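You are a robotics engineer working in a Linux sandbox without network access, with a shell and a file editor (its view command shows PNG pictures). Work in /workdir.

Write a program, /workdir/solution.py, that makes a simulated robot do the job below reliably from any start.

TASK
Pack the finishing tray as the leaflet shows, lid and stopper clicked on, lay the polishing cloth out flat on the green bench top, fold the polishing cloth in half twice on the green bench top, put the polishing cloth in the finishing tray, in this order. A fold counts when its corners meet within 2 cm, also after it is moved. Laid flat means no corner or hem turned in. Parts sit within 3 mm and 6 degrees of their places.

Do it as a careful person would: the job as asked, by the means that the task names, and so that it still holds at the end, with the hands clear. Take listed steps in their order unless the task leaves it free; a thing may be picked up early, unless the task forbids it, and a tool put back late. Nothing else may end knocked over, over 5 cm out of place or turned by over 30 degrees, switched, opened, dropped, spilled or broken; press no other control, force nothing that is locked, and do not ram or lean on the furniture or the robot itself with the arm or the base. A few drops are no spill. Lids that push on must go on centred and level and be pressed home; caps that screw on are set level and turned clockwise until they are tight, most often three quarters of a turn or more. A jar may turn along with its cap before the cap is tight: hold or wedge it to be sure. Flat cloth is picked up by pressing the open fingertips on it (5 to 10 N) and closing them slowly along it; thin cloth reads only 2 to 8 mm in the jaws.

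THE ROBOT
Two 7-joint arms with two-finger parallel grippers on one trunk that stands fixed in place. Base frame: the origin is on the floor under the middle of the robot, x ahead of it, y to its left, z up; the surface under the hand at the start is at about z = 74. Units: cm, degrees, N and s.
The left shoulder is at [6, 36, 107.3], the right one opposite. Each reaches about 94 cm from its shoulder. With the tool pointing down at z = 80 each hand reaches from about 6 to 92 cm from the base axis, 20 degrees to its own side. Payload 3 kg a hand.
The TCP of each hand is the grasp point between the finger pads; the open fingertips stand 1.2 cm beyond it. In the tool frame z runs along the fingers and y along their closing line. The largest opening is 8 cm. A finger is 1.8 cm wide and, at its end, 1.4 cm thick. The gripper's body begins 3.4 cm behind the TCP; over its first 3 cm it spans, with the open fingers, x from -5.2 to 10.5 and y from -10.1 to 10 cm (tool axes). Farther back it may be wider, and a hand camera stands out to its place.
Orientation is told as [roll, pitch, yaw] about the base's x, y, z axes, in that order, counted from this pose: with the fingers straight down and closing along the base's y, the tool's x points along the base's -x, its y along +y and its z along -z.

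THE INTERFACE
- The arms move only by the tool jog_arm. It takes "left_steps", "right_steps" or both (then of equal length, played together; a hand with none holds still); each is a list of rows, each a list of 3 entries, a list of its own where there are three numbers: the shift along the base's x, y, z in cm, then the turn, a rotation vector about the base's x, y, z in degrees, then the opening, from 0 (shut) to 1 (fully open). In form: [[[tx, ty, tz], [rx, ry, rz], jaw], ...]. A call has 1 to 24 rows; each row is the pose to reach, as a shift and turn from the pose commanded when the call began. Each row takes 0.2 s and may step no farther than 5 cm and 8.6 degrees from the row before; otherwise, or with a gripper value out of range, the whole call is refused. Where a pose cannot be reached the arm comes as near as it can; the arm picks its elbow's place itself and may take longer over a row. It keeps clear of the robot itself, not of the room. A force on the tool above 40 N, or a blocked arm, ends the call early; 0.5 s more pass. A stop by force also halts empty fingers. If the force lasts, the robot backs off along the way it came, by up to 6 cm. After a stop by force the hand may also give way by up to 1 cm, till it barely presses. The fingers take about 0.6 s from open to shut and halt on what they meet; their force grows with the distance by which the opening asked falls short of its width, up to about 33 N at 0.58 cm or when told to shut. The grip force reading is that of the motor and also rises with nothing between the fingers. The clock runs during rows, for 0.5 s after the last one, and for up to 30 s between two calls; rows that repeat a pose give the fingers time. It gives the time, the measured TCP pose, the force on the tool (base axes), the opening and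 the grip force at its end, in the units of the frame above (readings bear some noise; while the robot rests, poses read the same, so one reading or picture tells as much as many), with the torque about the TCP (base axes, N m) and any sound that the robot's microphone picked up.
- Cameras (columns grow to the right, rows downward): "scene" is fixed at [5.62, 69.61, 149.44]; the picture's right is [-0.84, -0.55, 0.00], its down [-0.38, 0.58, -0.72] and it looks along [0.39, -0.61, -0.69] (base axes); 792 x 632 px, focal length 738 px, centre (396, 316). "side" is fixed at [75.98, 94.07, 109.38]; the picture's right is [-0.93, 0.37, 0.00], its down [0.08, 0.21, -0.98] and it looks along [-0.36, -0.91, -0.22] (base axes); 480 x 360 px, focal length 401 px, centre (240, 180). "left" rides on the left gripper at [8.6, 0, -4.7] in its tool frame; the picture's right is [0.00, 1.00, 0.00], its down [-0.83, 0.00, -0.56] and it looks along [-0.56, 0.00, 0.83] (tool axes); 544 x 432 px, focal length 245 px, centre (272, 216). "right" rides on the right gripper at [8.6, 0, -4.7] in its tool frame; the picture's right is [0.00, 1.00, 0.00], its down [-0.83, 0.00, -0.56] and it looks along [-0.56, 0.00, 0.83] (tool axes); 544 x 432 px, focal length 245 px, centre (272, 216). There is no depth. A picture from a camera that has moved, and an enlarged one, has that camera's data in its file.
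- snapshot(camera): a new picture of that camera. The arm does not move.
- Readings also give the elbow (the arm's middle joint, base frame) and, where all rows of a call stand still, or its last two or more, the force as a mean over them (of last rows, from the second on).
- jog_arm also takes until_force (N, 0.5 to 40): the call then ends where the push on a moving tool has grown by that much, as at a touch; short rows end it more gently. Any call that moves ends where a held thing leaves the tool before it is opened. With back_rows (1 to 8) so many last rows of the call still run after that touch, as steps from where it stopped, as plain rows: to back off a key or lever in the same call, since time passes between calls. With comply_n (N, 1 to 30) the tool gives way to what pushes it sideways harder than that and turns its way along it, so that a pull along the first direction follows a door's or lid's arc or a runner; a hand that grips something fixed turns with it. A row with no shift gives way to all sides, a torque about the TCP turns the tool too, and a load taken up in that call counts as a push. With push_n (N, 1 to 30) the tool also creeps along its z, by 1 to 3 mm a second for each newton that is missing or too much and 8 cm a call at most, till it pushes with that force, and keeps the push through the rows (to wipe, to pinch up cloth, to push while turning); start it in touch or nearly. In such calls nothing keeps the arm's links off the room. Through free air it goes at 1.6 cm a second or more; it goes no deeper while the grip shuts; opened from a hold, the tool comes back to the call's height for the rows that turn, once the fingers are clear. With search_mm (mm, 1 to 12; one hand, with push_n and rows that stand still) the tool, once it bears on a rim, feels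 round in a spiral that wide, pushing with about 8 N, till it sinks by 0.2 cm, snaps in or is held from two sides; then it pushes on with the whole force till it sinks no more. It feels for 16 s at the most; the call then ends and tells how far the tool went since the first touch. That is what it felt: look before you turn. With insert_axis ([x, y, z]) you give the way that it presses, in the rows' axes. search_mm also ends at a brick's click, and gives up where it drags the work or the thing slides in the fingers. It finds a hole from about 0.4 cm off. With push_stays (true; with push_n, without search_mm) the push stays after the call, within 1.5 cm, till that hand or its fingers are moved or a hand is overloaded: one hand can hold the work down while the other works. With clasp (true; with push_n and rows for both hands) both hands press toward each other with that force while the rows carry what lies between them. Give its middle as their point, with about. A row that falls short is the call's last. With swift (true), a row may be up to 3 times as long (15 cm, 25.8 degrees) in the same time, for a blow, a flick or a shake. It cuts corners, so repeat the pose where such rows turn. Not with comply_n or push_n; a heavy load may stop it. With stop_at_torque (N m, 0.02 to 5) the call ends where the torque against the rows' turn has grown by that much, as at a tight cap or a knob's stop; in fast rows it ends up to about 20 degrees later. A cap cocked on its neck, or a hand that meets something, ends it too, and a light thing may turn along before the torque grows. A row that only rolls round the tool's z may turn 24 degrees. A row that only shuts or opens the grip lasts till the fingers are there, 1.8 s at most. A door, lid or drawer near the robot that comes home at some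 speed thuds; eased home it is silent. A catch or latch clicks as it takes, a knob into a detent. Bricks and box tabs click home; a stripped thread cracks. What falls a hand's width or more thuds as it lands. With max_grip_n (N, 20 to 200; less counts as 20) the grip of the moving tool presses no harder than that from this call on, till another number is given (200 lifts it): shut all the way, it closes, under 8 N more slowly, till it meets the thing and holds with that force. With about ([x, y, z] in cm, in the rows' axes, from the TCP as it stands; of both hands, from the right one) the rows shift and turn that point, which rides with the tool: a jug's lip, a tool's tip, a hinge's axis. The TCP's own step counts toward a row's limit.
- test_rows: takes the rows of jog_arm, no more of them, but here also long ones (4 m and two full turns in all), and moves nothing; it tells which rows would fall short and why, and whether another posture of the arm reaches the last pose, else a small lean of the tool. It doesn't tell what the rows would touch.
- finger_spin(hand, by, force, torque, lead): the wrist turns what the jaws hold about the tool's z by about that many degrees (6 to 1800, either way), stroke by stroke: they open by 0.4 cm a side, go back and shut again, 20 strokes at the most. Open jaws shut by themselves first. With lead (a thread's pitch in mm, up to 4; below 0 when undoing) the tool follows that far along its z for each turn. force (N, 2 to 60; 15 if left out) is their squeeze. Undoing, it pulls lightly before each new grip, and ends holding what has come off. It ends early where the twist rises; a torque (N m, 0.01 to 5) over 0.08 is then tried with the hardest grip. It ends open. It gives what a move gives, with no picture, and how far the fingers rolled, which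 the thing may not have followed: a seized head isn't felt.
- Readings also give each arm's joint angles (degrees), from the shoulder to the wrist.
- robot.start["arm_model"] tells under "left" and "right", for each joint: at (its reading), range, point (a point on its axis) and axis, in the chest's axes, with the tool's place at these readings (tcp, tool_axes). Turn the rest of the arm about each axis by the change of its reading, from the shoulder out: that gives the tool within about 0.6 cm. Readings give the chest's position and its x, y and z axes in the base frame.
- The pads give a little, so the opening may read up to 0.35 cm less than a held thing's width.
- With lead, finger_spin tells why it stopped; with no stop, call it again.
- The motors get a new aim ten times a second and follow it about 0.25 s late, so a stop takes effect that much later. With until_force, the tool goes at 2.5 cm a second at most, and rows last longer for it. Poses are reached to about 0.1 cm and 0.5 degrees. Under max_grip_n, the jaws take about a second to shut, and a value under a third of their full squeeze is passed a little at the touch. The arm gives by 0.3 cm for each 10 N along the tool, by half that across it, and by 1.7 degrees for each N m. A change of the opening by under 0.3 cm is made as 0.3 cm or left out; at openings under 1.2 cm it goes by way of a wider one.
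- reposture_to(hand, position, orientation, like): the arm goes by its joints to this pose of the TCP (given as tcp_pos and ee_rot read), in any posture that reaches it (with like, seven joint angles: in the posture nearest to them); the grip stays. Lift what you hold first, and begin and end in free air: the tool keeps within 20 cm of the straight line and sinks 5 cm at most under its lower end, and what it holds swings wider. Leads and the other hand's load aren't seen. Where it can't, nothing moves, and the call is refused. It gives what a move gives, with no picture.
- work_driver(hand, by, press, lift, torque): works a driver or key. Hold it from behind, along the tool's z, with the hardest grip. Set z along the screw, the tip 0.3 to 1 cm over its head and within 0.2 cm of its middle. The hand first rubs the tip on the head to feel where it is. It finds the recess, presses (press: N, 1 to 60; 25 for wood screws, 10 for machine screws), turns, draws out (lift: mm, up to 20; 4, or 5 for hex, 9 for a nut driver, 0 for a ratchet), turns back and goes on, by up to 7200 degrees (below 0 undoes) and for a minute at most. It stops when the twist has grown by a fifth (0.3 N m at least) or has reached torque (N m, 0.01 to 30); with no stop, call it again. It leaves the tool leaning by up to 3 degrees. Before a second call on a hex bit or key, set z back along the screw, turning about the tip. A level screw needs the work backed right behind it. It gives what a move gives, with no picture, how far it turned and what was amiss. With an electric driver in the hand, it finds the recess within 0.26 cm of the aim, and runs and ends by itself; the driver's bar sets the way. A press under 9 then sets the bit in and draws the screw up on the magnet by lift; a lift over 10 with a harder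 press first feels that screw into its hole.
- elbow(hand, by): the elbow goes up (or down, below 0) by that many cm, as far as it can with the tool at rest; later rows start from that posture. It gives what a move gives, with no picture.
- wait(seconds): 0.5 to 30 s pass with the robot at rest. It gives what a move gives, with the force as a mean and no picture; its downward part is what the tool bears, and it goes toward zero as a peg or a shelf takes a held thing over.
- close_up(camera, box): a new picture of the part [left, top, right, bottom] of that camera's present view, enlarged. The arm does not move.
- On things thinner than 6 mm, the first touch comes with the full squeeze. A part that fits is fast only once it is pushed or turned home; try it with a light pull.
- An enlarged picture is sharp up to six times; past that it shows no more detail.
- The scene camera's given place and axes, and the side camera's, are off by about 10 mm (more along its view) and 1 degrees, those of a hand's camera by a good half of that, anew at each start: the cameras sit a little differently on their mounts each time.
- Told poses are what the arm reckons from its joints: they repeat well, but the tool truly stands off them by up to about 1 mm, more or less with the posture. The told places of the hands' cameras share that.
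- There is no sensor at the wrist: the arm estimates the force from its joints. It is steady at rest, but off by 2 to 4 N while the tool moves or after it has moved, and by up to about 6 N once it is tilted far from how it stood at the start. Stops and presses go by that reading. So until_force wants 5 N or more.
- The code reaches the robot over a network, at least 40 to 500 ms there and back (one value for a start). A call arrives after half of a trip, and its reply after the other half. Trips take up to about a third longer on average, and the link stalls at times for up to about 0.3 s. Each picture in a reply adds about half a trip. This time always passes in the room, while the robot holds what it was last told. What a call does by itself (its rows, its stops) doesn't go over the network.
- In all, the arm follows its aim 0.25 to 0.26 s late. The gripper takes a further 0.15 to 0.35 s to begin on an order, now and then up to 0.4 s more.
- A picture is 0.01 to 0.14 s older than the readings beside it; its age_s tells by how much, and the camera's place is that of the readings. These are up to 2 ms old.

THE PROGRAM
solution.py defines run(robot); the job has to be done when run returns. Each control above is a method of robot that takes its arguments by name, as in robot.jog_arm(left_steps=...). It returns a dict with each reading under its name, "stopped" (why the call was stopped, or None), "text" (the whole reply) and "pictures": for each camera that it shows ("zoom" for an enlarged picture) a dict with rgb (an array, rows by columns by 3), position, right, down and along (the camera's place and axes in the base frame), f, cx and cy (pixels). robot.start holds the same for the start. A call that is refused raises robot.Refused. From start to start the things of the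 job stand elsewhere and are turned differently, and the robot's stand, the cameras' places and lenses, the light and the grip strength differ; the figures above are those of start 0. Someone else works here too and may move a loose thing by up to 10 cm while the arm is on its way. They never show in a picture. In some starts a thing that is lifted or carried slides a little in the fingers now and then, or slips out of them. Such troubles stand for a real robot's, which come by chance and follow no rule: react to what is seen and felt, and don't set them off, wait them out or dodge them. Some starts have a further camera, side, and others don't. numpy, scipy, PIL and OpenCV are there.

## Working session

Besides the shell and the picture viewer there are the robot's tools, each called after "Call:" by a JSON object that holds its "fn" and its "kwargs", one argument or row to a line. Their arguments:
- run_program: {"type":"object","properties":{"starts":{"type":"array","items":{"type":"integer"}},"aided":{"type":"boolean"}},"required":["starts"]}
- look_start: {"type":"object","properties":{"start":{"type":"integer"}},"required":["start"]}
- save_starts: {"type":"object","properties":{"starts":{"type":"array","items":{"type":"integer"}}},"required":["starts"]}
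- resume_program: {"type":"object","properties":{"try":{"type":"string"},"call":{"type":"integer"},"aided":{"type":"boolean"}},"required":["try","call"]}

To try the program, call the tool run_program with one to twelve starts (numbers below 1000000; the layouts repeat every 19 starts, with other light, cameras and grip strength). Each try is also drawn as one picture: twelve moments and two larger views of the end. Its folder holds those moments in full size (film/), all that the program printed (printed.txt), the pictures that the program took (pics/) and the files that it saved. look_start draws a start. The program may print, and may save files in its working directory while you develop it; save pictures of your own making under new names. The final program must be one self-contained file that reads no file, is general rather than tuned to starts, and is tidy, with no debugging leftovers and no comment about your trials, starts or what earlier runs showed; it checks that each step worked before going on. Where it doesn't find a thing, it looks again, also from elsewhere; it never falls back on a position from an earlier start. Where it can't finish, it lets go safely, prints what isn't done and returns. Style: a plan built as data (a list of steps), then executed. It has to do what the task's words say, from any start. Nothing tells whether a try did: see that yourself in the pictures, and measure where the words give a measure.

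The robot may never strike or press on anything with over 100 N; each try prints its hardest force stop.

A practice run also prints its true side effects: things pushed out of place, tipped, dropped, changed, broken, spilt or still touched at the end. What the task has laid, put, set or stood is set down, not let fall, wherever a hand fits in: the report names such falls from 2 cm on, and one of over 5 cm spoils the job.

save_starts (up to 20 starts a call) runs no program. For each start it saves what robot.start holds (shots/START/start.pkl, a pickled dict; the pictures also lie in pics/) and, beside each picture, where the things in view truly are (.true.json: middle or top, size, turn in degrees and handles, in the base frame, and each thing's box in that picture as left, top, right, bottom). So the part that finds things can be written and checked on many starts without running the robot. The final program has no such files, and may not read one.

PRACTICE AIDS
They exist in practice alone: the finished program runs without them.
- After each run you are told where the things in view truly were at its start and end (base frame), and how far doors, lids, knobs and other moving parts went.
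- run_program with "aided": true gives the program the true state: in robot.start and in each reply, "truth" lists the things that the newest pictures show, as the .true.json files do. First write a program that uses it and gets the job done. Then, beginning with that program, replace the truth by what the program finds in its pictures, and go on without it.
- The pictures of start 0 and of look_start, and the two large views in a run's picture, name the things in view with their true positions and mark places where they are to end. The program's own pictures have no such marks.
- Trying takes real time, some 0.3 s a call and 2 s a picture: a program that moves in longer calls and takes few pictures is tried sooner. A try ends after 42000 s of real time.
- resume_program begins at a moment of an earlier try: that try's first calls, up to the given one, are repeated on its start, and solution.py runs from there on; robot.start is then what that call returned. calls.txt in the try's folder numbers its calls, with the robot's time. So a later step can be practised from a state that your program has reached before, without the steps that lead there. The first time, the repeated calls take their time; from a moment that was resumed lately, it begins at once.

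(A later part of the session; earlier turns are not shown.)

```bash
cd /workdir && cat src/g_sheet.py src/h_cloth.py src/i_fold.py
```

```text
# ---------------------------------------------------------------- the cloth's outline

CLOTH_SIDE = 33.3
SPACING = 0.25


class Outline:
    """The cloth's edge on the bench, anticlockwise from above, from several views."""

    def __init__(self, views, site, z=BENCH_Z + 0.1):
        self.grid = grid = Grid(site.bench[0] - 3, site.bench[1], 0.125)
        points = grid.points(z)
        seen = np.array([v.sample(clear_of_fingers(v).astype(np.float32), points) > 0.99 for v in views])
        hits = np.array([v.sample(colours(v)["yellow"].astype(np.float32), points) > 0.5 for v in views]) & seen
        common = (hits == seen).all(0) & seen.any(0)
        common = ndimage.binary_opening(common, np.ones((3, 3)))
        labels, _ = ndimage.label(common)
        sizes = np.bincount(labels[site.open_bench(points) & common], minlength=1)
        if sizes.max() * grid.cell ** 2 < 60:
            raise Trouble("the cloth is not in sight")
        self.mask = ndimage.binary_fill_holes(labels == sizes.argmax())
        self.area = self.mask.sum() * grid.cell ** 2
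        self.centre = grid.world(np.argwhere(self.mask).mean(0))
        loop = max(cv2.findContours(self.mask.astype(np.uint8), cv2.RETR_EXTERNAL, cv2.CHAIN_APPROX_NONE)[0], key=len)
        loop = ndimage.gaussian_filter1d(grid.world(loop[:, 0, ::-1]), 1.5, 0, mode="wrap")
        loop = loop if cv2.contourArea(loop.astype(np.float32), True) > 0 else loop[::-1]
        loop = np.vstack([loop, loop[:1]])
        run = np.r_[0, np.cumsum(np.linalg.norm(np.diff(loop, axis=0), axis=1))]
        self.edge = np.column_stack([np.interp(np.arange(0, run[-1], SPACING), run, loop[:, k]) for k in (0, 1)])
        blur = ndimage.distance_transform_edt(ndimage.binary_closing(hits.any(0))) * grid.cell
        self.raised = ndimage.map_coordinates(blur, grid.cells(self.edge).T, order=1)

    def ahead(self, cm):
        return np.roll(self.edge, -int(round(cm / SPACING)), 0)

    def angles(self, near=0.75, far=3.5):
        """The inner angle at each point of the edge, in degrees."""
        onward, back = self.ahead(far) - self.ahead(near), self.ahead(-far) - self.ahead(-near)
        return (bearing(back.T) - bearing(onward.T)) % 360

    def tips(self, widest=150.0):
        """Indices of the edge's convex points."""
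        sharp = self.angles(0.0, 2.0)
        return np.flatnonzero((sharp == ndimage.minimum_filter1d(sharp, 21, mode="wrap")) & (sharp < widest))

    def inward(self, index):
        return unit(unit(self.ahead(3.0)[index] - self.edge[index]) + unit(self.ahead(-3.0)[index] - self.edge[index]))

    def hem_spot(self, index, toward, along, inside):
        """A point this far from a corner along its hem that leads toward another point, and the inward way."""
        sides = [unit(self.ahead(6.0 * way)[index] - self.ahead(0.75 * way)[index]) for way in (1, -1)]
        way = 1 if (sides[0] - sides[1]) @ (toward - self.edge[index]) > 0 else -1
        inward = way * across(sides[(1 - way) // 2])
        return self.ahead((along - 0.2) * way)[index] + inside * inward, inward

    def run(self, index, way):
        """How far the edge goes on straight from this point, forward (1) or backward (-1)."""
        points = np.roll(self.edge, -index, 0)[::way][:int(1.1 * CLOTH_SIDE / SPACING)] - self.edge[index]
        for last in range(len(points) - 1, 0, -1):
            if np.abs(points[:last] @ across(unit(points[last]))).max() < 0.45 + 0.025 * last * SPACING:
                return last * SPACING
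        return 0.0

    def corners(self):
        """Points that look like the cloth's own corners, as {index: likeness from 0 to 1}."""
        angles = self.angles()
        raised = ndimage.uniform_filter1d(self.raised, 29, mode="wrap")
        return {i: np.exp(-0.5 * ((angles[i] - 88) / 17) ** 2) / (1 + (raised[i] / 0.9) ** 4)
                for i in self.tips(125.0)}

    def quad(self):
        """The four points of the edge that enclose the most: near right, far right, far left, near left."""
        picks = [int(np.argmax(self.edge @ heading(a))) for a in (225, 315, 45, 135)]
        for k in list(range(4)) * 3:
            before, after = self.edge[picks[k - 1]], self.edge[picks[(k + 1) % 4]]
            picks[k] = int(np.argmax(self.edge @ across(before - after)))
        first = int(np.argmax((self.edge[picks] - self.centre) @ heading(225)))
        return self.edge[np.roll(picks, -first)]

    def rim(self, start, way):
        """Where the edge crosses the ray from this point inside."""
        offsets = self.edge - start
        return self.edge[np.argmin(np.abs(offsets @ across(way)) + 100 * (offsets @ way < 0))]

    def misfit(self, length, width):
        """How far the worst of the four corners is from that of a rectangle, long from near to far."""
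        quad = self.quad()
        quad -= quad.mean(0)
        ideal = np.array([[-1, -1], [1, -1], [1, 1], [-1, 1]]) * [length / 2, width / 2]
        spin = np.degrees(np.arctan2(np.sum(across(ideal) * quad), np.sum(ideal * quad)))
        return np.linalg.norm(quad - ideal @ turn(UP, spin)[:2, :2].T, axis=1).max()

    def is_flat(self):
        return self.area > 0.965 * CLOTH_SIDE ** 2 and self.misfit(CLOTH_SIDE, CLOTH_SIDE) < 0.9

    def is_open(self):
        """Whether all four corners lie out, though there may be slack between them."""
        sharp = np.array([self.edge[i] for i, likeness in self.corners().items() if likeness > 0.5]).reshape(-1, 2)
        return (self.area > 0.85 * CLOTH_SIDE ** 2
                and all(np.linalg.norm(sharp - corner, axis=1).min(initial=9) < 1.0 for corner in self.quad()))


# ---------------------------------------------------------------- handling the cloth

PINCH_OPENING = 4.6
CORNER_OPENING = 4.0
PRESS = 0.38
HEM_ALONG, HEM_INSIDE = 4.2, 1.1


class ClothHands:
    """Looking at the cloth, pinching it up and laying it down."""

    def __init__(self, site):
        self.site, self.rig = site, site.rig
        self.where = None

    @property
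    def front(self):
        return self.site.bench[0][0]

    @property
    def back(self):
        return self.site.leaflet[:, 0].min()

    @property
    def middle(self):
        return np.array([(self.front + self.back) / 2, max(0.0, self.site.tray.foot[1] + 38)])

    def look(self, tag=""):
        """The cloth's outline from four pictures."""
        site = self.site
        if self.where is None:
            self.where = site.heap[:, :2].mean(0) if len(site.heap) else self.middle
            site.heap = np.zeros((0, 3))
        x, y = min(self.where[0], 56.0), float(np.clip(self.where[1], -8, 14))
        views = [view for back, z, pitch in ((0, 119, 21), (18, 117, -2)) for view in site.views_from(
            {h: eye_pose([max(x - back, 22), y + 18 * SIDE[h], z], 0, pitch) for h in HANDS})]
        outline = Outline(views, site)
        self.where = outline.centre
        note(self.rig, views, outline, tag)
        return outline

    def pinches(self, hand, xy, inward, swivel=70, opening=PINCH_OPENING):
        """Poses for a pinch here as (cost, position, axes), best first; the ridge runs along inward."""
        obstacles, found = self.site.obstacles(), []
        obstacles = obstacles[np.linalg.norm(obstacles[:, :2] - xy, axis=1) < 45]
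        for off in (0, 20, -20, 45, -45, 70, -70, 180, 160, -160, 135, -135):
            for pitch in (0, 15, 30, -15):
                axes = tool(bearing(inward) + off, pitch)
                position = at(xy, BENCH_Z + 0.1 + tip_height(axes))
                if (abs(wrap(off, 180)) <= swivel and reachable(hand, position, axes)
                        and clearance(obstacles, position, axes, opening) > 0.8):
                    cost = abs(wrap(off, 180)) / 30 + abs(pitch) / 15 + abs(twist(hand, position, axes) + 10) / 120
                    found.append((cost, position, axes))
        return sorted(found, key=lambda pinch: pinch[0])

    def pinch_pair(self, first, second, opening=PINCH_OPENING):
        """Poses for both hands at these two (point, inward) spots, or None."""
        best = (np.inf, None)
        for left, right in ((first, second), (second, first)):
            lead = unit(left[0] - right[0])[1]
            if lead < -0.2:
                continue
            others = self.pinches("right", *right, opening=opening)[:16]
            for a in self.pinches("left", *left, opening=opening)[:16]:
                for b in others:
                    if a[0] + b[0] - lead < best[0] and clearance(hand_points(*a[1:]), *b[1:], opening) > 3.0:
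                        best = (a[0] + b[0] - lead, {"left": a[1:], "right": b[1:]})
        return best[1]

    def touch(self, poses, opening):
        """Set the fingertips down on the cloth; whether they got to their places."""
        rig, jaw, legs = self.rig, opening / FULL_OPEN, {}
        mark(rig, poses)
        for h, (position, axes) in poses.items():
            wide = at(position[:2] + [-3, 6 * SIDE[h] * (len(poses) - 1)], 101.0)
            legs[h] = [((rig.pos(h) + wide) / 2, between(h, rig.axes(h), axes, 0.5), jaw), (wide, axes, jaw),
                       (at(position, 85.0), axes, jaw)]
        rig.follow(legs)
        rig.raise_elbows()
        rig.follow({h: [(position + UP * 1.2, axes, None)] for h, (position, axes) in poses.items()}, step=2.0)
        for h, (position, axes) in poses.items():
            if np.linalg.norm((rig.pos(h) - position)[:2]) > 1.0:
                return False
            rig.move(h, position - UP * 0.5, axes, step=0.25, until_force=6.0)
        return True

    def pinch(self, poses, opening=PINCH_OPENING):
        """Press the open fingertips on the cloth and close them along it; whether every hand holds it."""
        rig, jaw = self.rig, opening / FULL_OPEN
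        if not self.touch(poses, opening):
            return False
        closing = [jaw] * 3 + list(np.interp(np.arange(1, 13), [0, 4, 12], [jaw, jaw - 0.17, 0])) + [0.0] * 2
        rig.follow({h: [(at(position, rig.pos(h)[2] - PRESS), axes, j) for j in closing]
                    for h, (position, axes) in poses.items()})
        rig.follow({h: [(rig.pos(h) + UP * 3, None, 0.0)] for h in poses}, step=1.5)
        rel(rig, "pinched %s" % [rig.width(h) for h in poses])
        return all(self.holds(h) for h in poses)

    def holds(self, hand):
        return 0.08 < self.rig.width(hand) < 1.8

    def release(self, hands=HANDS, opening=PINCH_OPENING):
        rig, jaw = self.rig, opening / FULL_OPEN
        rig.follow({h: [(None, None, jaw / 2), (None, None, jaw), (None, None, jaw), (None, None, jaw),
                        (rig.pos(h) + UP * 8, None, None)] for h in hands}, step=2.0)

    def trail(self, outline):
        """Lift the cloth by a tip and draw it far along the bench, so that its lowest corner trails."""
        rig, site = self.rig, self.site
        angles = outline.angles()
        for index in sorted(outline.tips(170.0), key=lambda i: angles[i]):
            inward = outline.inward(index)
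            options = self.pinches("left", outline.edge[index] + 2.5 * inward, inward)
            if options:
                break
        else:
            raise Trouble("no edge of the cloth is within reach")
        site.park("right")
        if not self.pinch({"left": options[0][1:]}):
            return self.release(["left"])
        x = float(np.clip(self.back - 17, 39, 52))
        start, end = np.array([x, site.tray.foot[1] + 15, 118.0]), np.array([x, site.bench[1][1] - 4, 76.5])
        axes = tool(-90, -35)
        while stretch("left", start, axes) > FARTHEST - 2:
            start[1] += 1.0
        here = rig.pos("left")
        rig.follow({"left": [(at((here + [x, here[1], 0]) / 2, 100), None, None),
                             (np.array([x, min(here[1], 20), 118]), between("left", rig.axes("left"), tool(-90), 0.5), None),
                             (start, axes, None)]}, step=3.0)
        rig.follow({"left": [(start + [0, 14, -6], None, None), (end + [0, -8, 2], tool(-90), None), (end, None, None)]},
                   step=3.0)
        self.release(["left"])
        self.where = end[:2] - [0, 22]

    def pull_taut(self):
        """Move the hands apart until the cloth pulls; their distance."""
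        rig = self.rig
        while np.linalg.norm(rig.pos("left") - rig.pos("right")) < 1.45 * CLOTH_SIDE:
            apart = {h: [(rig.pos(h) + [0, 3.0 * SIDE[h], 0], None, None)] for h in HANDS}
            if rig.follow(apart, step=0.2, until_force=5.0)["stopped"] or not all(map(self.holds, HANDS)):
                break
        return np.linalg.norm(rig.pos("left") - rig.pos("right"))

    def hang(self):
        """Lift the cloth in both hands and pull it taut; the distance between the hands."""
        rig = self.rig
        held = {h: rig.pos(h) for h in HANDS}
        centre, span = (held["left"] + held["right"]) / 2, held["left"] - held["right"]
        spin, gap = wrap(90 - bearing(span)), np.linalg.norm(span)
        top = at(self.middle, 112.0)
        yaws = {h: SIDE[h] * np.clip(SIDE[h] * (yaw_of(h, rig.axes(h)) + spin), -185, 30) for h in HANDS}
        rig.follow({h: [(at((centre + top) / 2 + turn(UP, spin / 2) @ (held[h] - centre), 96),
                         turn(UP, spin / 2) @ rig.axes(h), None),
                        (top + [0, SIDE[h] * gap / 2, 0], tool(yaws[h]), None)] for h in HANDS}, step=2.5)
        rig.raise_elbows()
        gap = self.pull_taut()
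        rel(rig, "hang gap %.1f" % gap, picture=True)
        return gap - 0.9

    def lay(self, gap, profile):
        """Carry the hanging cloth along (x, height) points, leaning the hands as their reach needs."""
        rig, obstacles, paths = self.rig, self.site.obstacles(), {}
        for h in HANDS:
            upright, paths[h] = tool(yaw_of(h, rig.axes(h))), []
            for x, height in profile:
                position = np.array([x, self.middle[1] + SIDE[h] * gap / 2, BENCH_Z + TIP + height])
                leans = [turn(LEFTWARD, a) @ upright for a in (0, 10, -10, 20, -20, 30, 40)]
                axes = next((a for a in leans if stretch(h, position, a) > NEAREST + 1.5
                             and clearance(obstacles, position, a, PINCH_OPENING) > 0.8), upright)
                paths[h].append((position, axes, None))
        rig.follow({h: paths[h][:1] for h in HANDS}, step=2.0)
        rig.call("wait", seconds=1.5)
        rig.follow({h: paths[h][1:] for h in HANDS}, step=2.5)
        self.where = self.middle

    def lay_toward(self, gap):
        start, end = self.back - 2, self.front + 5
        self.lay(gap, [(start, 34), (start - 8, 29), (start - 17, 20), (end + 2, 4), (end, 1)])
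        self.release()

    def lay_away(self, gap):
        """Lay the cloth with its held hem at the back, and wipe the held corners outward on to the bench."""
        rig = self.rig
        start, end = self.front - 5, self.back - 5
        self.lay(gap, [(start, 32), (start + 8, 24), (start + 18, 14), (start + 27, 5), (end - 2, 3.5)])
        low = {h: at(rig.pos(h), BENCH_Z + 0.6 + tip_height(rig.axes(h))) for h in HANDS}
        rig.follow({h: [(low[h] + [1, -2 * SIDE[h], 0], None, None), (low[h] + [2, 0, 0], None, None)] for h in HANDS},
                   step=0.7)
        for h in HANDS:
            rig.move(h, rig.pos(h) - UP, step=0.25, until_force=5.0)
        widths = [*np.linspace(0, CORNER_OPENING + 0.6, 7), CORNER_OPENING + 0.6]
        rig.follow({h: [(rig.pos(h) + [0, SIDE[h] * 0.4 * w, -0.1], None, w / FULL_OPEN) for w in widths] for h in HANDS})
        rig.follow({h: [(rig.pos(h) + UP * 8, None, None)] for h in HANDS}, step=1.5)

    def corner_pair(self, outline):
        """Pinch poses at two neighbouring corners, or None."""
        found, likeness = [], outline.corners()
        for i, a in likeness.items():
            for j, b in likeness.items():
                gap = np.linalg.norm(outline.edge[i] - outline.edge[j])
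                if i < j and min(a, b) > 0.45 and 0.85 < gap / CLOTH_SIDE < 1.05:
                    found.append((a * b - abs(gap / CLOTH_SIDE - 1) + (outline.edge[i] + outline.edge[j])[0] / 500, i, j))
        for _, i, j in sorted(found, reverse=True):
            spots = [(*outline.hem_spot(a, outline.edge[b], HEM_ALONG, HEM_INSIDE), 0) for a, b in ((i, j), (j, i))]
            poses = self.pinch_pair(*spots)
            if poses:
                return poses
        return None

    def corner_and_hem(self, outline):
        """Pinch poses at a corner and far along one of its hems, or None."""
        found = [(a * outline.run(i, way), i, way) for i, a in outline.corners().items() for way in (1, -1)
                 if a > 0.45 and outline.run(i, way) > 13]
        for _, i, way in sorted(found, reverse=True):
            j = (i + way * int((outline.run(i, way) - 2.5) / SPACING)) % len(outline.edge)
            inward = across(unit(outline.ahead(1.5)[j] - outline.ahead(-1.5)[j]))
            poses = self.pinch_pair((outline.edge[i] + 4.0 * outline.inward(i), outline.inward(i)),
                                    (outline.edge[j] + 1.6 * inward, inward))
            if poses:
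                return poses
        return None

    def smooth(self, outline):
        """Press a fingertip on each corner of the slackest hem and draw them out; whether that could be done."""
        rig, quad = self.rig, outline.quad()
        sides = np.linalg.norm(np.roll(quad, -1, 0) - quad, axis=1)
        first = 1 if sides[1] < sides[3] + 0.5 else 3
        corners, fixed = quad[[first, (first + 1) % 4]], quad[[first - 1, (first + 2) % 4]]
        along = unit(fixed[1] - fixed[0])
        inward = across(along)
        goals = fixed.mean(0) - inward * (CLOTH_SIDE + 0.4) + np.outer([-1, 1], along) * (CLOTH_SIDE / 2 + 0.4)
        spots = [(corner + 1.3 * inward + 1.5 * way * along, inward, 20) for corner, way in zip(corners, (1, -1))]
        poses = self.pinch_pair(*spots, opening=0.0)
        if poses is None or not self.touch(poses, 0.0):
            return False
        paths = {}
        for h, (position, axes) in poses.items():
            k = int(np.argmin([np.linalg.norm(spot[0] - position[:2]) for spot in spots]))
            low = rig.pos(h)[2] - 0.12
            paths[h] = [(at(position, low), axes, None), (at(position[:2] + goals[k] - corners[k], low), None, None)]
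        rig.follow(paths, step=0.4)
        rig.follow({h: [(rig.pos(h) + UP * 6, None, None)] for h in HANDS}, step=1.5)
        return True

    def spread(self, rounds=9):
        """Work the cloth open until it lies flat; its outline."""
        move = ""
        for _ in range(rounds):
            outline = self.look(move)
            if outline.is_flat():
                return outline
            if outline.is_open() and move != "smooth" and self.smooth(outline):
                move = "smooth"
                continue
            pair = self.corner_pair(outline)
            poses = pair or self.corner_and_hem(outline)
            if poses is None:
                move = "trail"
                self.trail(outline)
            elif not self.pinch(poses, CORNER_OPENING if pair else PINCH_OPENING):
                move = "miss"
                self.release()
            elif pair:
                move = "away"
                self.lay_away(self.hang())
            else:
                move = "toward"
                self.lay_toward(self.hang())
        outline = self.look(move)
        if not outline.is_flat():
            raise Trouble("the cloth does not lie flat")
        return outline


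# ---------------------------------------------------------------- folding the cloth

CREASE_INSIDE = 1.3
DRAG = 27.0


class Folder(ClothHands):
    """Folds the flat cloth along lifted creases and draws it into the tray."""

    def leaned(self, hand, position, axes, line):
        """The axes, leaned about this line as far as the arm's reach needs."""
        leans = [turn(line, a) @ axes for a in (0, 10, -10, 20, -20, 30, -30, 40, -40)]
        return next((a for a in leans if stretch(hand, position, a) > NEAREST + 1.5), axes)

    def crease(self, outline, ends, way, landing, opening, pitch):
        """Pinch a ridge between the left and the right hand's end, lift it, and lay both halves down behind it."""
        rig, line, poses = self.rig, unit(ends[0] - ends[1]), {}
        for h in HANDS:
            axes = tool(bearing(-SIDE[h] * line), pitch)
            spot = outline.rim(np.mean(ends, 0), SIDE[h] * line) - CREASE_INSIDE * SIDE[h] * line
            poses[h] = (at(spot, BENCH_Z + 0.1 + tip_height(axes)), axes)
        if not self.pinch(poses, opening):
            self.release()
            raise Trouble("the crease could not be pinched up")
        centre, spin = (poses["left"][0] + poses["right"][0]) / 2, turn(UP, wrap(bearing(way) + 90 - bearing(line), 180))
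        hang = CLOTH_SIDE / 2 - opening / 2

        def path(profile, jaw=None):
            legs = {h: [at(landing - back * way, position[2] + height) + spin @ at(position - centre, 0)
                        for back, height in profile] for h, (position, _) in poses.items()}
            return {h: [(p, self.leaned(h, p, spin @ poses[h][1], at(across(way), 0)), jaw) for p in legs[h]] for h in HANDS}

        rig.follow({h: [(poses[h][0] + UP * (hang - 2), None, None)] + path([(DRAG, hang + 2)])[h] for h in HANDS}, step=2.0)
        rig.call("wait", seconds=1.0)
        rel(rig, "hang", picture=True)
        rig.follow(path([(DRAG - 2, hang + 0.5), (DRAG - 12, hang - 3.5), (DRAG - 18, hang / 2 - 1), (2, 1.2), (0, 0.6)]), step=1.6)
        rel(rig, "end")
        rig.follow(path([(-1.2, 0.6)] * 3, 2.6 / FULL_OPEN), step=0.4)
        rig.follow(path([(-1.2, 9)]), step=1.5)
        self.where = landing - 7 * way

    def fold_once(self, outline, opening=4.3):
        corners, bay = outline.quad(), self.site.tray.point(CLOTH_BAY)
        self.crease(outline, [corners[[2, 3]].mean(0), corners[[0, 1]].mean(0)], np.array([1.0, 0.0]),
                    np.array([bay[0] + 6.5, self.middle[1]]), opening, 0.0)
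        return self.look("fold1")

    def fold_again(self, outline, opening=5.6):
        corners, bay = outline.quad(), self.site.tray.point(CLOTH_BAY)
        self.crease(outline, [corners[[1, 2]].mean(0), corners[[0, 3]].mean(0)], np.array([0.0, -1.0]),
                    np.array([bay[0], self.middle[1] - 12]), opening, -15.0)
        return self.look("fold2")

    def stow(self, outline, inside=1.5, z=0.9, w=7.0):
        rig, site, way = self.rig, self.site, np.array([0.0, -1.0])
        site.park("left")
        bay = site.tray.point(CLOTH_BAY, BAY_FLOOR + TIP)
        grip = at(outline.rim(outline.centre, way) - inside * way, BENCH_Z + TIP + z)
        site.travel("right", grip + UP * 5, tool(), w / FULL_OPEN)
        rig.move("right", grip, step=1.0)
        rig.follow({"right": [(None, None, j) for j in list(np.linspace(w / 8, 0, 10)[1:]) + [0, 0]]})
        rel(rig, "shut %.2f" % rig.width("right"))
        rig.follow({"right": [(grip + [0, -2, 1], None, None), (bay + [0, 16, 4.5], None, None), (bay + [0, 6, 4.0], None, None)]}, step=1.5)
        rig.follow({"right": [(bay + [0, -4, 2.5], None, None), (bay + [0, -6.5, 1.0], None, None)]}, step=1.5)
        self.release(["right"], opening=3.0)
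        rig.move("right", bay + [3, 0, 20], tool(0, 20), 1.0)
        keep(rig, rig.close_look("right", bay, 13), "in")
        rel(rig, "in", "right")
```

```bash
cd /workdir/runs && for s in 7 16; do echo "== $s"; grep -nE "short|snap|heard|confirm|TROUBLE|tray|push|felt|sank|PACKED" 038_start$s/log.txt | cut -c1-330 | head -50; done
```

```text
== 7
23:tray Place(foot=array([ 37.01, -43.12,  74.  ]), yaw=np.float64(0.10928723795299905), tilt=0.0, score=np.float64(0.20432040158783646))
28:wax tin short -0.03
32:confirm wax tin [-0.04 -0.1   0.  ] 0.42 {'centre': [48.1, -35.5, 77.2], 'yaw': -65.0, 'tilt': 0, 'foot_top_z': [75.2, 79.2]}
43:tray Place(foot=array([ 37.01, -43.23,  74.  ]), yaw=np.float64(0.28612432561194956), tilt=0.0, score=np.float64(0.2118811350143045))
49:wax tin lid short 0.02 
53:tray Place(foot=array([ 36.63, -43.46,  74.  ]), yaw=np.float64(-0.9517352880007038), tilt=0.0, score=np.float64(0.2013711927200207))
59:wax tin lid short -0.05 
63:tray Place(foot=array([ 36.29, -43.7 ,  74.  ]), yaw=np.float64(-2.2886236707023695), tilt=0.0, score=np.float64(0.20445511085131607))
69:wax tin lid short -0.07 
70:TROUBLE the wax tin lid does not click on
86:tray Place(foot=array([ 35.94, -43.91,  74.  ]), yaw=np.float64(-3.3354992296433563), tilt=0.0, score=np.float64(0.21214766649865688))
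92:wax tin lid short 0.08 
96:tray Place(foot=array([ 35.75, -44.21,  74.  ]), yaw=np.float64(-4.884592117535762), tilt=0.0, score=np.float64(0.21312165191434468))
102:wax tin lid short 0.11 
106:tray Place(foot=array([ 35.58, -44.38,  74.  ]), yaw=np.float64(-6.221480500237428), tilt=0.0, score=np.float64(0.21029608514721979))
111:wax tin lid short 0.09 
112:TROUBLE the wax tin lid does not click on
128:tray Place(foot=array([ 35.16, -44.76,  74.  ]), yaw=np.float64(-7.275429542684773), tilt=0.0, score=np.float64(0.20531613443478544))
134:wax tin lid short 0.02 
138:tray Place(foot=array([ 35.39, -44.49,  74.  ]), yaw=np.float64(-8.095953629422302), tilt=0.0, score=np.float64(0.23218170694873613))
142:wax tin lid short -0.04 
146:tray Place(foot=array([ 35.78, -44.44,  74.  ]), yaw=np.float64(-9.517723814200265), tilt=0.0, score=np.float64(0.23235929963425256))
150:wax tin lid short -0.06 
151:TROUBLE the wax tin lid does not click on
167:tray Place(foot=array([ 36.07, -44.53,  74.  ]), yaw=np.float64(-10.656554658723906), tilt=0.0, score=np.float64(0.22086692047258086))
171:wax tin lid short -0.03 
175:tray Place(foot=array([ 36.38, -44.44,  74.  ]), yaw=np.float64(-11.837826404285694), tilt=0.0, score=np.float64(0.23191814234012037))
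180:wax tin lid short -0.06 
184:tray Place(foot=array([ 36.81, -44.29,  74.  ]), yaw=np.float64(-13.118126918936497), tilt=0.0, score=np.float64(0.23393566583976155))
189:#195  t=458 (5s) r [49.58, -39.35, 79.53] [0, 0, -13] w5.67 F[-0.5, -1.2, 1.3] e-7 stopped in row 4 (right hand): it sank and bears again, or is held from two {'the right tool went since': [-0.04, 0.06, -0.2], 'heard': 'snap'}
190:wax tin lid short -0.22 snap
194:confirm wax tin lid [0.23 0.01 0.  ] 0.43 {'centre': [49.6, -39.4, 79.0], 'yaw': -158.0, 'tilt': 0, 'foot_top_z': [78.3, 79.6]}
223:tray Place(foot=array([ 36.79, -44.27,  74.  ]), yaw=np.float64(-13.188861754000078), tilt=0.0, score=np.float64(0.23895997353641615))
226:teak oil bottle short -0.01
230:confirm teak oil bottle [0.09 0.01 0.  ] 0.42 {'centre': [47.7, -46.9, 79.3], 'yaw': -83.0, 'tilt': 0, 'foot_top_z': [75.2, 83.4]}
241:tray Place(foot=array([ 36.78, -44.28,  74.  ]), yaw=np.float64(-13.061539050885633), tilt=0.0, score=np.float64(0.22876103029902028))
243:#248  t=554 (3s) r [47.65, -47.0, 84.56] [0, 0, -13] w2.27 F[-2.2, -1.0, -1.4] e-4 stopped in row 7 (right hand): TOUCH was asked; the commanded pose now lies {'heard': 'snap'}
244:bottle stopper short 0.08 snap
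248:confirm bottle stopper [ 0.1  -0.02  0.  ] 0.47 {'centre': [47.7, -47.0, 83.4], 'yaw': -18.0, 'tilt': 0, 'foot_top_z': [82.2, 84.6]}
261:tray Place(foot=array([ 36.91, -44.21,  74.  ]), yaw=np.float64(-13.549609412824337), tilt=0.0, score=np.float64(0.2549271468344116))
264:cork rubbing block short 0.0
268:confirm cork rubbing block [0.04 0.03 0.  ] 0.29 {'centre': [46.0, -54.2, 77.0], 'yaw': -104.0, 'tilt': 0, 'foot_top_z': [75.2, 78.8]}
269:PACKED True 271
== 16
24:tray Place(foot=array([ 46.98, -43.07,  74.  ]), yaw=np.float64(0.17534337052321544), tilt=0.0, score=np.float64(0.1897143353592882))
29:wax tin short 0.03
33:confirm wax tin [-0.03 -0.02  0.  ] 0.37 {'centre': [58.1, -35.5, 77.2], 'yaw': 81.0, 'tilt': 0, 'foot_top_z': [75.2, 79.2]}
44:tray Place(foot=array([ 46.96, -43.1 ,  74.  ]), yaw=np.float64(0.24607820558679563), tilt=0.0, score=np.float64(0.1894743296874106))
49:wax tin lid short 0.08 
53:tray Place(foot=array([ 46.57, -43.42,  74.  ]), yaw=np.float64(-0.7088420677715371), tilt=0.0, score=np.float64(0.18130766190203426))
59:wax tin lid short 0.07 
63:tray Place(foot=array([ 46.19, -43.76,  74.  ]), yaw=np.float64(-1.720350209180734), tilt=0.0, score=np.float64(0.1795785363670526))
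67:wax tin lid short 0.06 
68:TROUBLE the wax tin lid does not click on
84:tray Place(foot=array([ 45.9 , -44.08,  74.  ]), yaw=np.float64(-3.0855325259078317), tilt=0.0, score=np.float64(0.18419059124547338))
90:wax tin lid short 0.07 
94:tray Place(foot=array([ 45.51, -44.36,  74.  ]), yaw=np.float64(-4.153628535367893), tilt=0.0, score=np.float64(0.18241217939300816))
98:wax tin lid short 0.1 
102:tray Place(foot=array([ 45.24, -44.61,  74.  ]), yaw=np.float64(-4.917564754054559), tilt=0.0, score=np.float64(0.18355858498324798))
106:wax tin lid short 0.06 
107:TROUBLE the wax tin lid does not click on
123:tray Place(foot=array([ 45.41, -44.66,  74.  ]), yaw=np.float64(-6.254453136756225), tilt=0.0, score=np.float64(0.18941408789646388))
129:wax tin lid short 0.07 
133:tray Place(foot=array([ 45.13, -44.9 ,  74.  ]), yaw=np.float64(-7.124491608038261), tilt=0.0, score=np.float64(0.18652490412721484))
136:#147  t=341 (5s) r [57.29, -38.76, 79.59] [0, -1, -7] w5.66 F[0.2, 1.4, -1.7] e1 stopped in row 4 (right hand): it sank and bears again, or is held from two {'the right tool went since': [0.05, -0.04, -0.3], 'heard': 'snap'}
137:wax tin lid short -0.13 snap
141:confirm wax tin lid [ 0.14 -0.03  0.  ] 0.34 {'centre': [57.3, -38.8, 79.0], 'yaw': -168.0, 'tilt': 0, 'foot_top_z': [78.3, 79.6]}
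152:tray Place(foot=array([ 45.16, -44.86,  74.  ]), yaw=np.float64(-7.265961278165422), tilt=0.0, score=np.float64(0.21773401645720525))
156:teak oil bottle short -0.01
160:confirm teak oil bottle [ 0.1  -0.07  0.  ] 0.38 {'centre': [56.3, -46.6, 79.3], 'yaw': -141.0, 'tilt': 0, 'foot_top_z': [75.2, 83.4]}
171:tray Place(foot=array([ 45.12, -44.83,  74.  ]), yaw=np.float64(-7.195226443101842), tilt=0.0, score=np.float64(0.20654622082207044))
176:#186  t=416 (29s) r [56.64, -46.74, 84.57] [0, 0, -7] w2.24 F[-1.4, 2.8, 7.6] e3  {'the right tool went since': [0.42, -0.21, -0.03], 'heard': 'snap'}
177:bottle stopper short 0.07 snap
181:confirm bottle stopper [ 0.15 -0.22  0.  ] 0.41 {'centre': [56.3, -46.6, 83.4], 'yaw': -58.0, 'tilt': 0, 'foot_top_z': [82.2, 84.6]}
192:tray Place(foot=array([ 45.24, -44.79,  74.  ]), yaw=np.float64(-7.7115907390659775), tilt=0.0, score=np.float64(0.22401222592186884))
195:cork rubbing block short -0.03
199:confirm cork rubbing block [-0.03  0.06  0.  ] 0.24 {'centre': [55.3, -53.9, 77.0], 'yaw': -98.0, 'tilt': 0, 'foot_top_z': [75.2, 78.8]}
200:PACKED True 207
```

```bash
cd /workdir/runs && cat 038_start16/printed.txt | head -60; ls 038_start16 | head -50; cat /workdir/start0/pics/000_scene.true.json 2>/dev/null | head -80
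```

```text
the wax tin lid does not click on
the wax tin lid does not click on
packed True 207
Traceback (most recent call last):
  File "solution.py", line 1779, in run
    o = ch.spread(); print("flat", rig.n)
  File "solution.py", line 1583, in spread
    raise Trouble("the cloth does not lie flat")
<run_path>.Trouble: the cloth does not lie flat

calls.txt
film
film.png
log.txt
look_01.pkl
look_02.pkl
look_03.pkl
look_04.pkl
look_05.pkl
look_06.pkl
look_07.pkl
look_08.pkl
look_09.pkl
look_10.pkl
pics
printed.txt
shot_01.png
shot_02.png
shot_03.png
shot_04.png
shot_05.png
shot_06.png
shot_07.png
shot_08.png
shot_09.png
shot_10.png
site.pkl
solution.py
```

```bash
cd /workdir/runs && sed -n 34,50p 038_start16/log.txt | cut -c1-330; echo ...; sed -n 130,138p 038_start16/log.txt | cut -c1-330;  echo ...; sed -n 170,178p 038_start16/log.txt | cut -c1-330; sed -n 50,64p 038_start16/calls.txt | cut -c1-300; echo; grep -n "snap" */log.txt | cut -c1-260
```

```text
#53  t=97 (3s) r [32.39, 24.47, 85.55] [0, 0, 48] w7.95 F[-0.4, -1.5, 0.2] e8  
measured wax tin lid Place(foot=array([29.91, 21.42, 74.  ]), yaw=np.float64(0.0), tilt=0, score=np.float64(0.3872769775885457)) {'centre': [29.9, 21.5, 74.6], 'yaw': -63.0, 'tilt': 0, 'foot_top_z': [74.0, 75.3]}
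#55  t=99 (1s) r [30.0, 21.37, 77.98] [0, 0, 47] w7.95 F[-0.6, -1.3, -0.3] e9  
#57  t=101 (1s) r [29.96, 21.46, 75.47] [0, 0, 47] w7.95 F[-0.4, 0.0, 0.7] e9  
#58  t=103 (2s) r [29.96, 21.46, 75.48] [0, 0, 47] w5.66 F[-0.5, -0.1, 0.8] e9  
inhand taken wax tin lid [ 0.02  0.01 -0.05] tilt 0 w 5.66
#60  t=107 (5s) r [47.19, -9.19, 80.5] [0, 0, 22] w5.66 F[-0.7, 1.1, -0.1] e6  
#61  t=110 (4s) r [61.99, -35.49, 88.17] [0, 0, 0] w5.66 F[-0.5, 0.2, 1.3] e3  
slid wax tin lid [-0.02  0.   -0.02] 0.0 0.42
inhand held wax tin lid [-0.07 -0.01 -0.06] tilt 1 w 5.66
tray Place(foot=array([ 46.96, -43.1 ,  74.  ]), yaw=np.float64(0.24607820558679563), tilt=0.0, score=np.float64(0.1894743296874106))
#65  t=115 (2s) r [58.05, -35.34, 81.26] [0, 0, 0] w5.66 F[-0.1, -0.4, 1.8] e4  
#66  t=116 (1s) r [58.11, -35.46, 81.34] [0, 0, 0] w5.66 F[-1.2, 0.5, -0.8] e4  
#67  t=117 (2s) r [58.14, -35.47, 80.46] [0, 0, 0] w5.66 F[-0.2, -0.4, 0.1] e4 stopped in row 5 (right hand): TOUCH was asked; the commanded pose now lies 
#68  t=135 (33s) r [58.0, -36.02, 79.91] [0, 0, 0] w5.66 F[5.3, 0.1, 7.0] e4  {'the right tool went since': [-0.17, -0.56, 0.0]}
wax tin lid short 0.08 
#69  t=137 (4s) r [61.7, -35.42, 87.76] [0, 0, 0] w5.66 F[-0.2, -1.2, -1.0] e3  
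...
#141  t=332 (3s) r [60.9, -38.81, 87.82] [0, 0, -6] w5.68 F[-0.3, -1.2, 0.0] e1  
slid wax tin lid [-0.11 -0.    0.03] -0.8 0.4
inhand held wax tin lid [-0.12  0.02 -0.  ] tilt 0 w 5.68
tray Place(foot=array([ 45.13, -44.9 ,  74.  ]), yaw=np.float64(-7.124491608038261), tilt=0.0, score=np.float64(0.18652490412721484))
#145  t=336 (3s) r [57.17, -38.71, 81.09] [0, 0, -7] w5.68 F[-0.7, -0.6, 1.0] e1  
#146  t=338 (3s) r [57.17, -38.69, 80.04] [0, 0, -7] w5.66 F[0.3, -1.4, -0.8] e1 stopped in row 6 (right hand): TOUCH was asked; the commanded pose now lies 
#147  t=341 (5s) r [57.29, -38.76, 79.59] [0, -1, -7] w5.66 F[0.2, 1.4, -1.7] e1 stopped in row 4 (right hand): it sank and bears again, or is held from two {'the right tool went since': [0.05, -0.04, -0.3], 'heard': 'snap'}
wax tin lid short -0.13 snap
#148  t=343 (1s) r [57.21, -38.74, 79.67] [0, -1, -7] w7.17 F[-0.3, 0.3, -0.8] e1  
...
inhand held bottle stopper [0.01 0.03 0.  ] tilt 0 w 2.26
tray Place(foot=array([ 45.12, -44.83,  74.  ]), yaw=np.float64(-7.195226443101842), tilt=0.0, score=np.float64(0.20654622082207044))
#182  t=395 (2s) r [56.18, -46.48, 86.28] [0, 0, -7] w2.26 F[0.0, -0.9, 1.0] e2  
#183  t=396 (1s) r [56.15, -46.59, 86.27] [0, 0, -7] w2.26 F[-0.8, 0.3, 0.7] e2  
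#184  t=397 (1s) r [56.16, -46.48, 86.38] [0, 0, -7] w2.26 F[0.3, -0.5, -0.4] e2  
#185  t=399 (3s) r [56.17, -46.51, 84.65] [0, 0, -7] w2.26 F[0.1, -1.4, 0.4] e3 stopped in row 8 (right hand): TOUCH was asked; the commanded pose now lies 
#186  t=416 (29s) r [56.64, -46.74, 84.57] [0, 0, -7] w2.24 F[-1.4, 2.8, 7.6] e3  {'the right tool went since': [0.42, -0.21, -0.03], 'heard': 'snap'}
bottle stopper short 0.07 snap
#187  t=418 (3s) r [56.59, -46.68, 84.57] [0, 0, -7] w3.84 F[-0.1, -0.6, -0.7] e3  
50 90.6 s jog_arm
51 92.1 s jog_arm
52 92.2 s close_up
53 97.0 s jog_arm
54 97.1 s close_up
55 98.9 s jog_arm
56 99.0 s close_up
57 100.9 s jog_arm
58 103.0 s jog_arm
59 103.2 s close_up
60 106.9 s jog_arm
61 110.5 s jog_arm
62 110.7 s close_up
63 110.9 s snapshot
64 113.1 s close_up

005_start16/log.txt:40:   #64 jog_arm t=130.7 (6.0s) r [57.88, -35.87, 79.53] [0.3, 0.0, 1.2] w5.66 F[-1.9, -0.1, 3.4] stopped in row 4 (right hand): it sank and bears again, or is held from two sides; the commanded pose is now the measured one {'the right too
006_start7/log.txt:111:#163  t=279 (5s) r [28.75, -14.13, 83.34] [-0.1, -0.1, -0.3] w2.23 F[-1.6, -0.1, 4.2] stopped in row 4 (right hand): it sank and bears again, or is held from two {'the right tool went since': [0.12, -0.21, -0.11], 'heard': 'snap'}
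038_start14/log.txt:91:#107  t=242 (14s) r [67.63, -31.69, 79.22] [0, -1, 1] w5.69 F[-2.1, 0.8, 3.5] e-2 stopped in row 4 (right hand): it sank and bears again, or is held from two {'the right tool went since': [-0.02, 0.01, -1.92], 'heard': 'snap'}
038_start14/log.txt:92:wax tin lid short -0.47 snap
038_start16/log.txt:136:#147  t=341 (5s) r [57.29, -38.76, 79.59] [0, -1, -7] w5.66 F[0.2, 1.4, -1.7] e1 stopped in row 4 (right hand): it sank and bears again, or is held from two {'the right tool went since': [0.05, -0.04, -0.3], 'heard': 'snap'}
038_start16/log.txt:137:wax tin lid short -0.13 snap
038_start16/log.txt:176:#186  t=416 (29s) r [56.64, -46.74, 84.57] [0, 0, -7] w2.24 F[-1.4, 2.8, 7.6] e3  {'the right tool went since': [0.42, -0.21, -0.03], 'heard': 'snap'}
038_start16/log.txt:177:bottle stopper short 0.07 snap
038_start7/log.txt:189:#195  t=458 (5s) r [49.58, -39.35, 79.53] [0, 0, -13] w5.67 F[-0.5, -1.2, 1.3] e-7 stopped in row 4 (right hand): it sank and bears again, or is held from two {'the right tool went since': [-0.04, 0.06, -0.2], 'heard': 'snap'}
038_start7/log.txt:190:wax tin lid short -0.22 snap
038_start7/log.txt:243:#248  t=554 (3s) r [47.65, -47.0, 84.56] [0, 0, -13] w2.27 F[-2.2, -1.0, -1.4] e-4 stopped in row 7 (right hand): TOUCH was asked; the commanded pose now lies {'heard': 'snap'}
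038_start7/log.txt:244:bottle stopper short 0.08 snap
038_start8/log.txt:159:#172  t=413 (5s) r [53.89, -30.63, 78.68] [-1, 0, -13] w5.73 F[-0.3, -0.8, 1.3] e1 stopped in row 9 (right hand): the force on the tool passed its limit at 51 {'heard': 'snap'}
```

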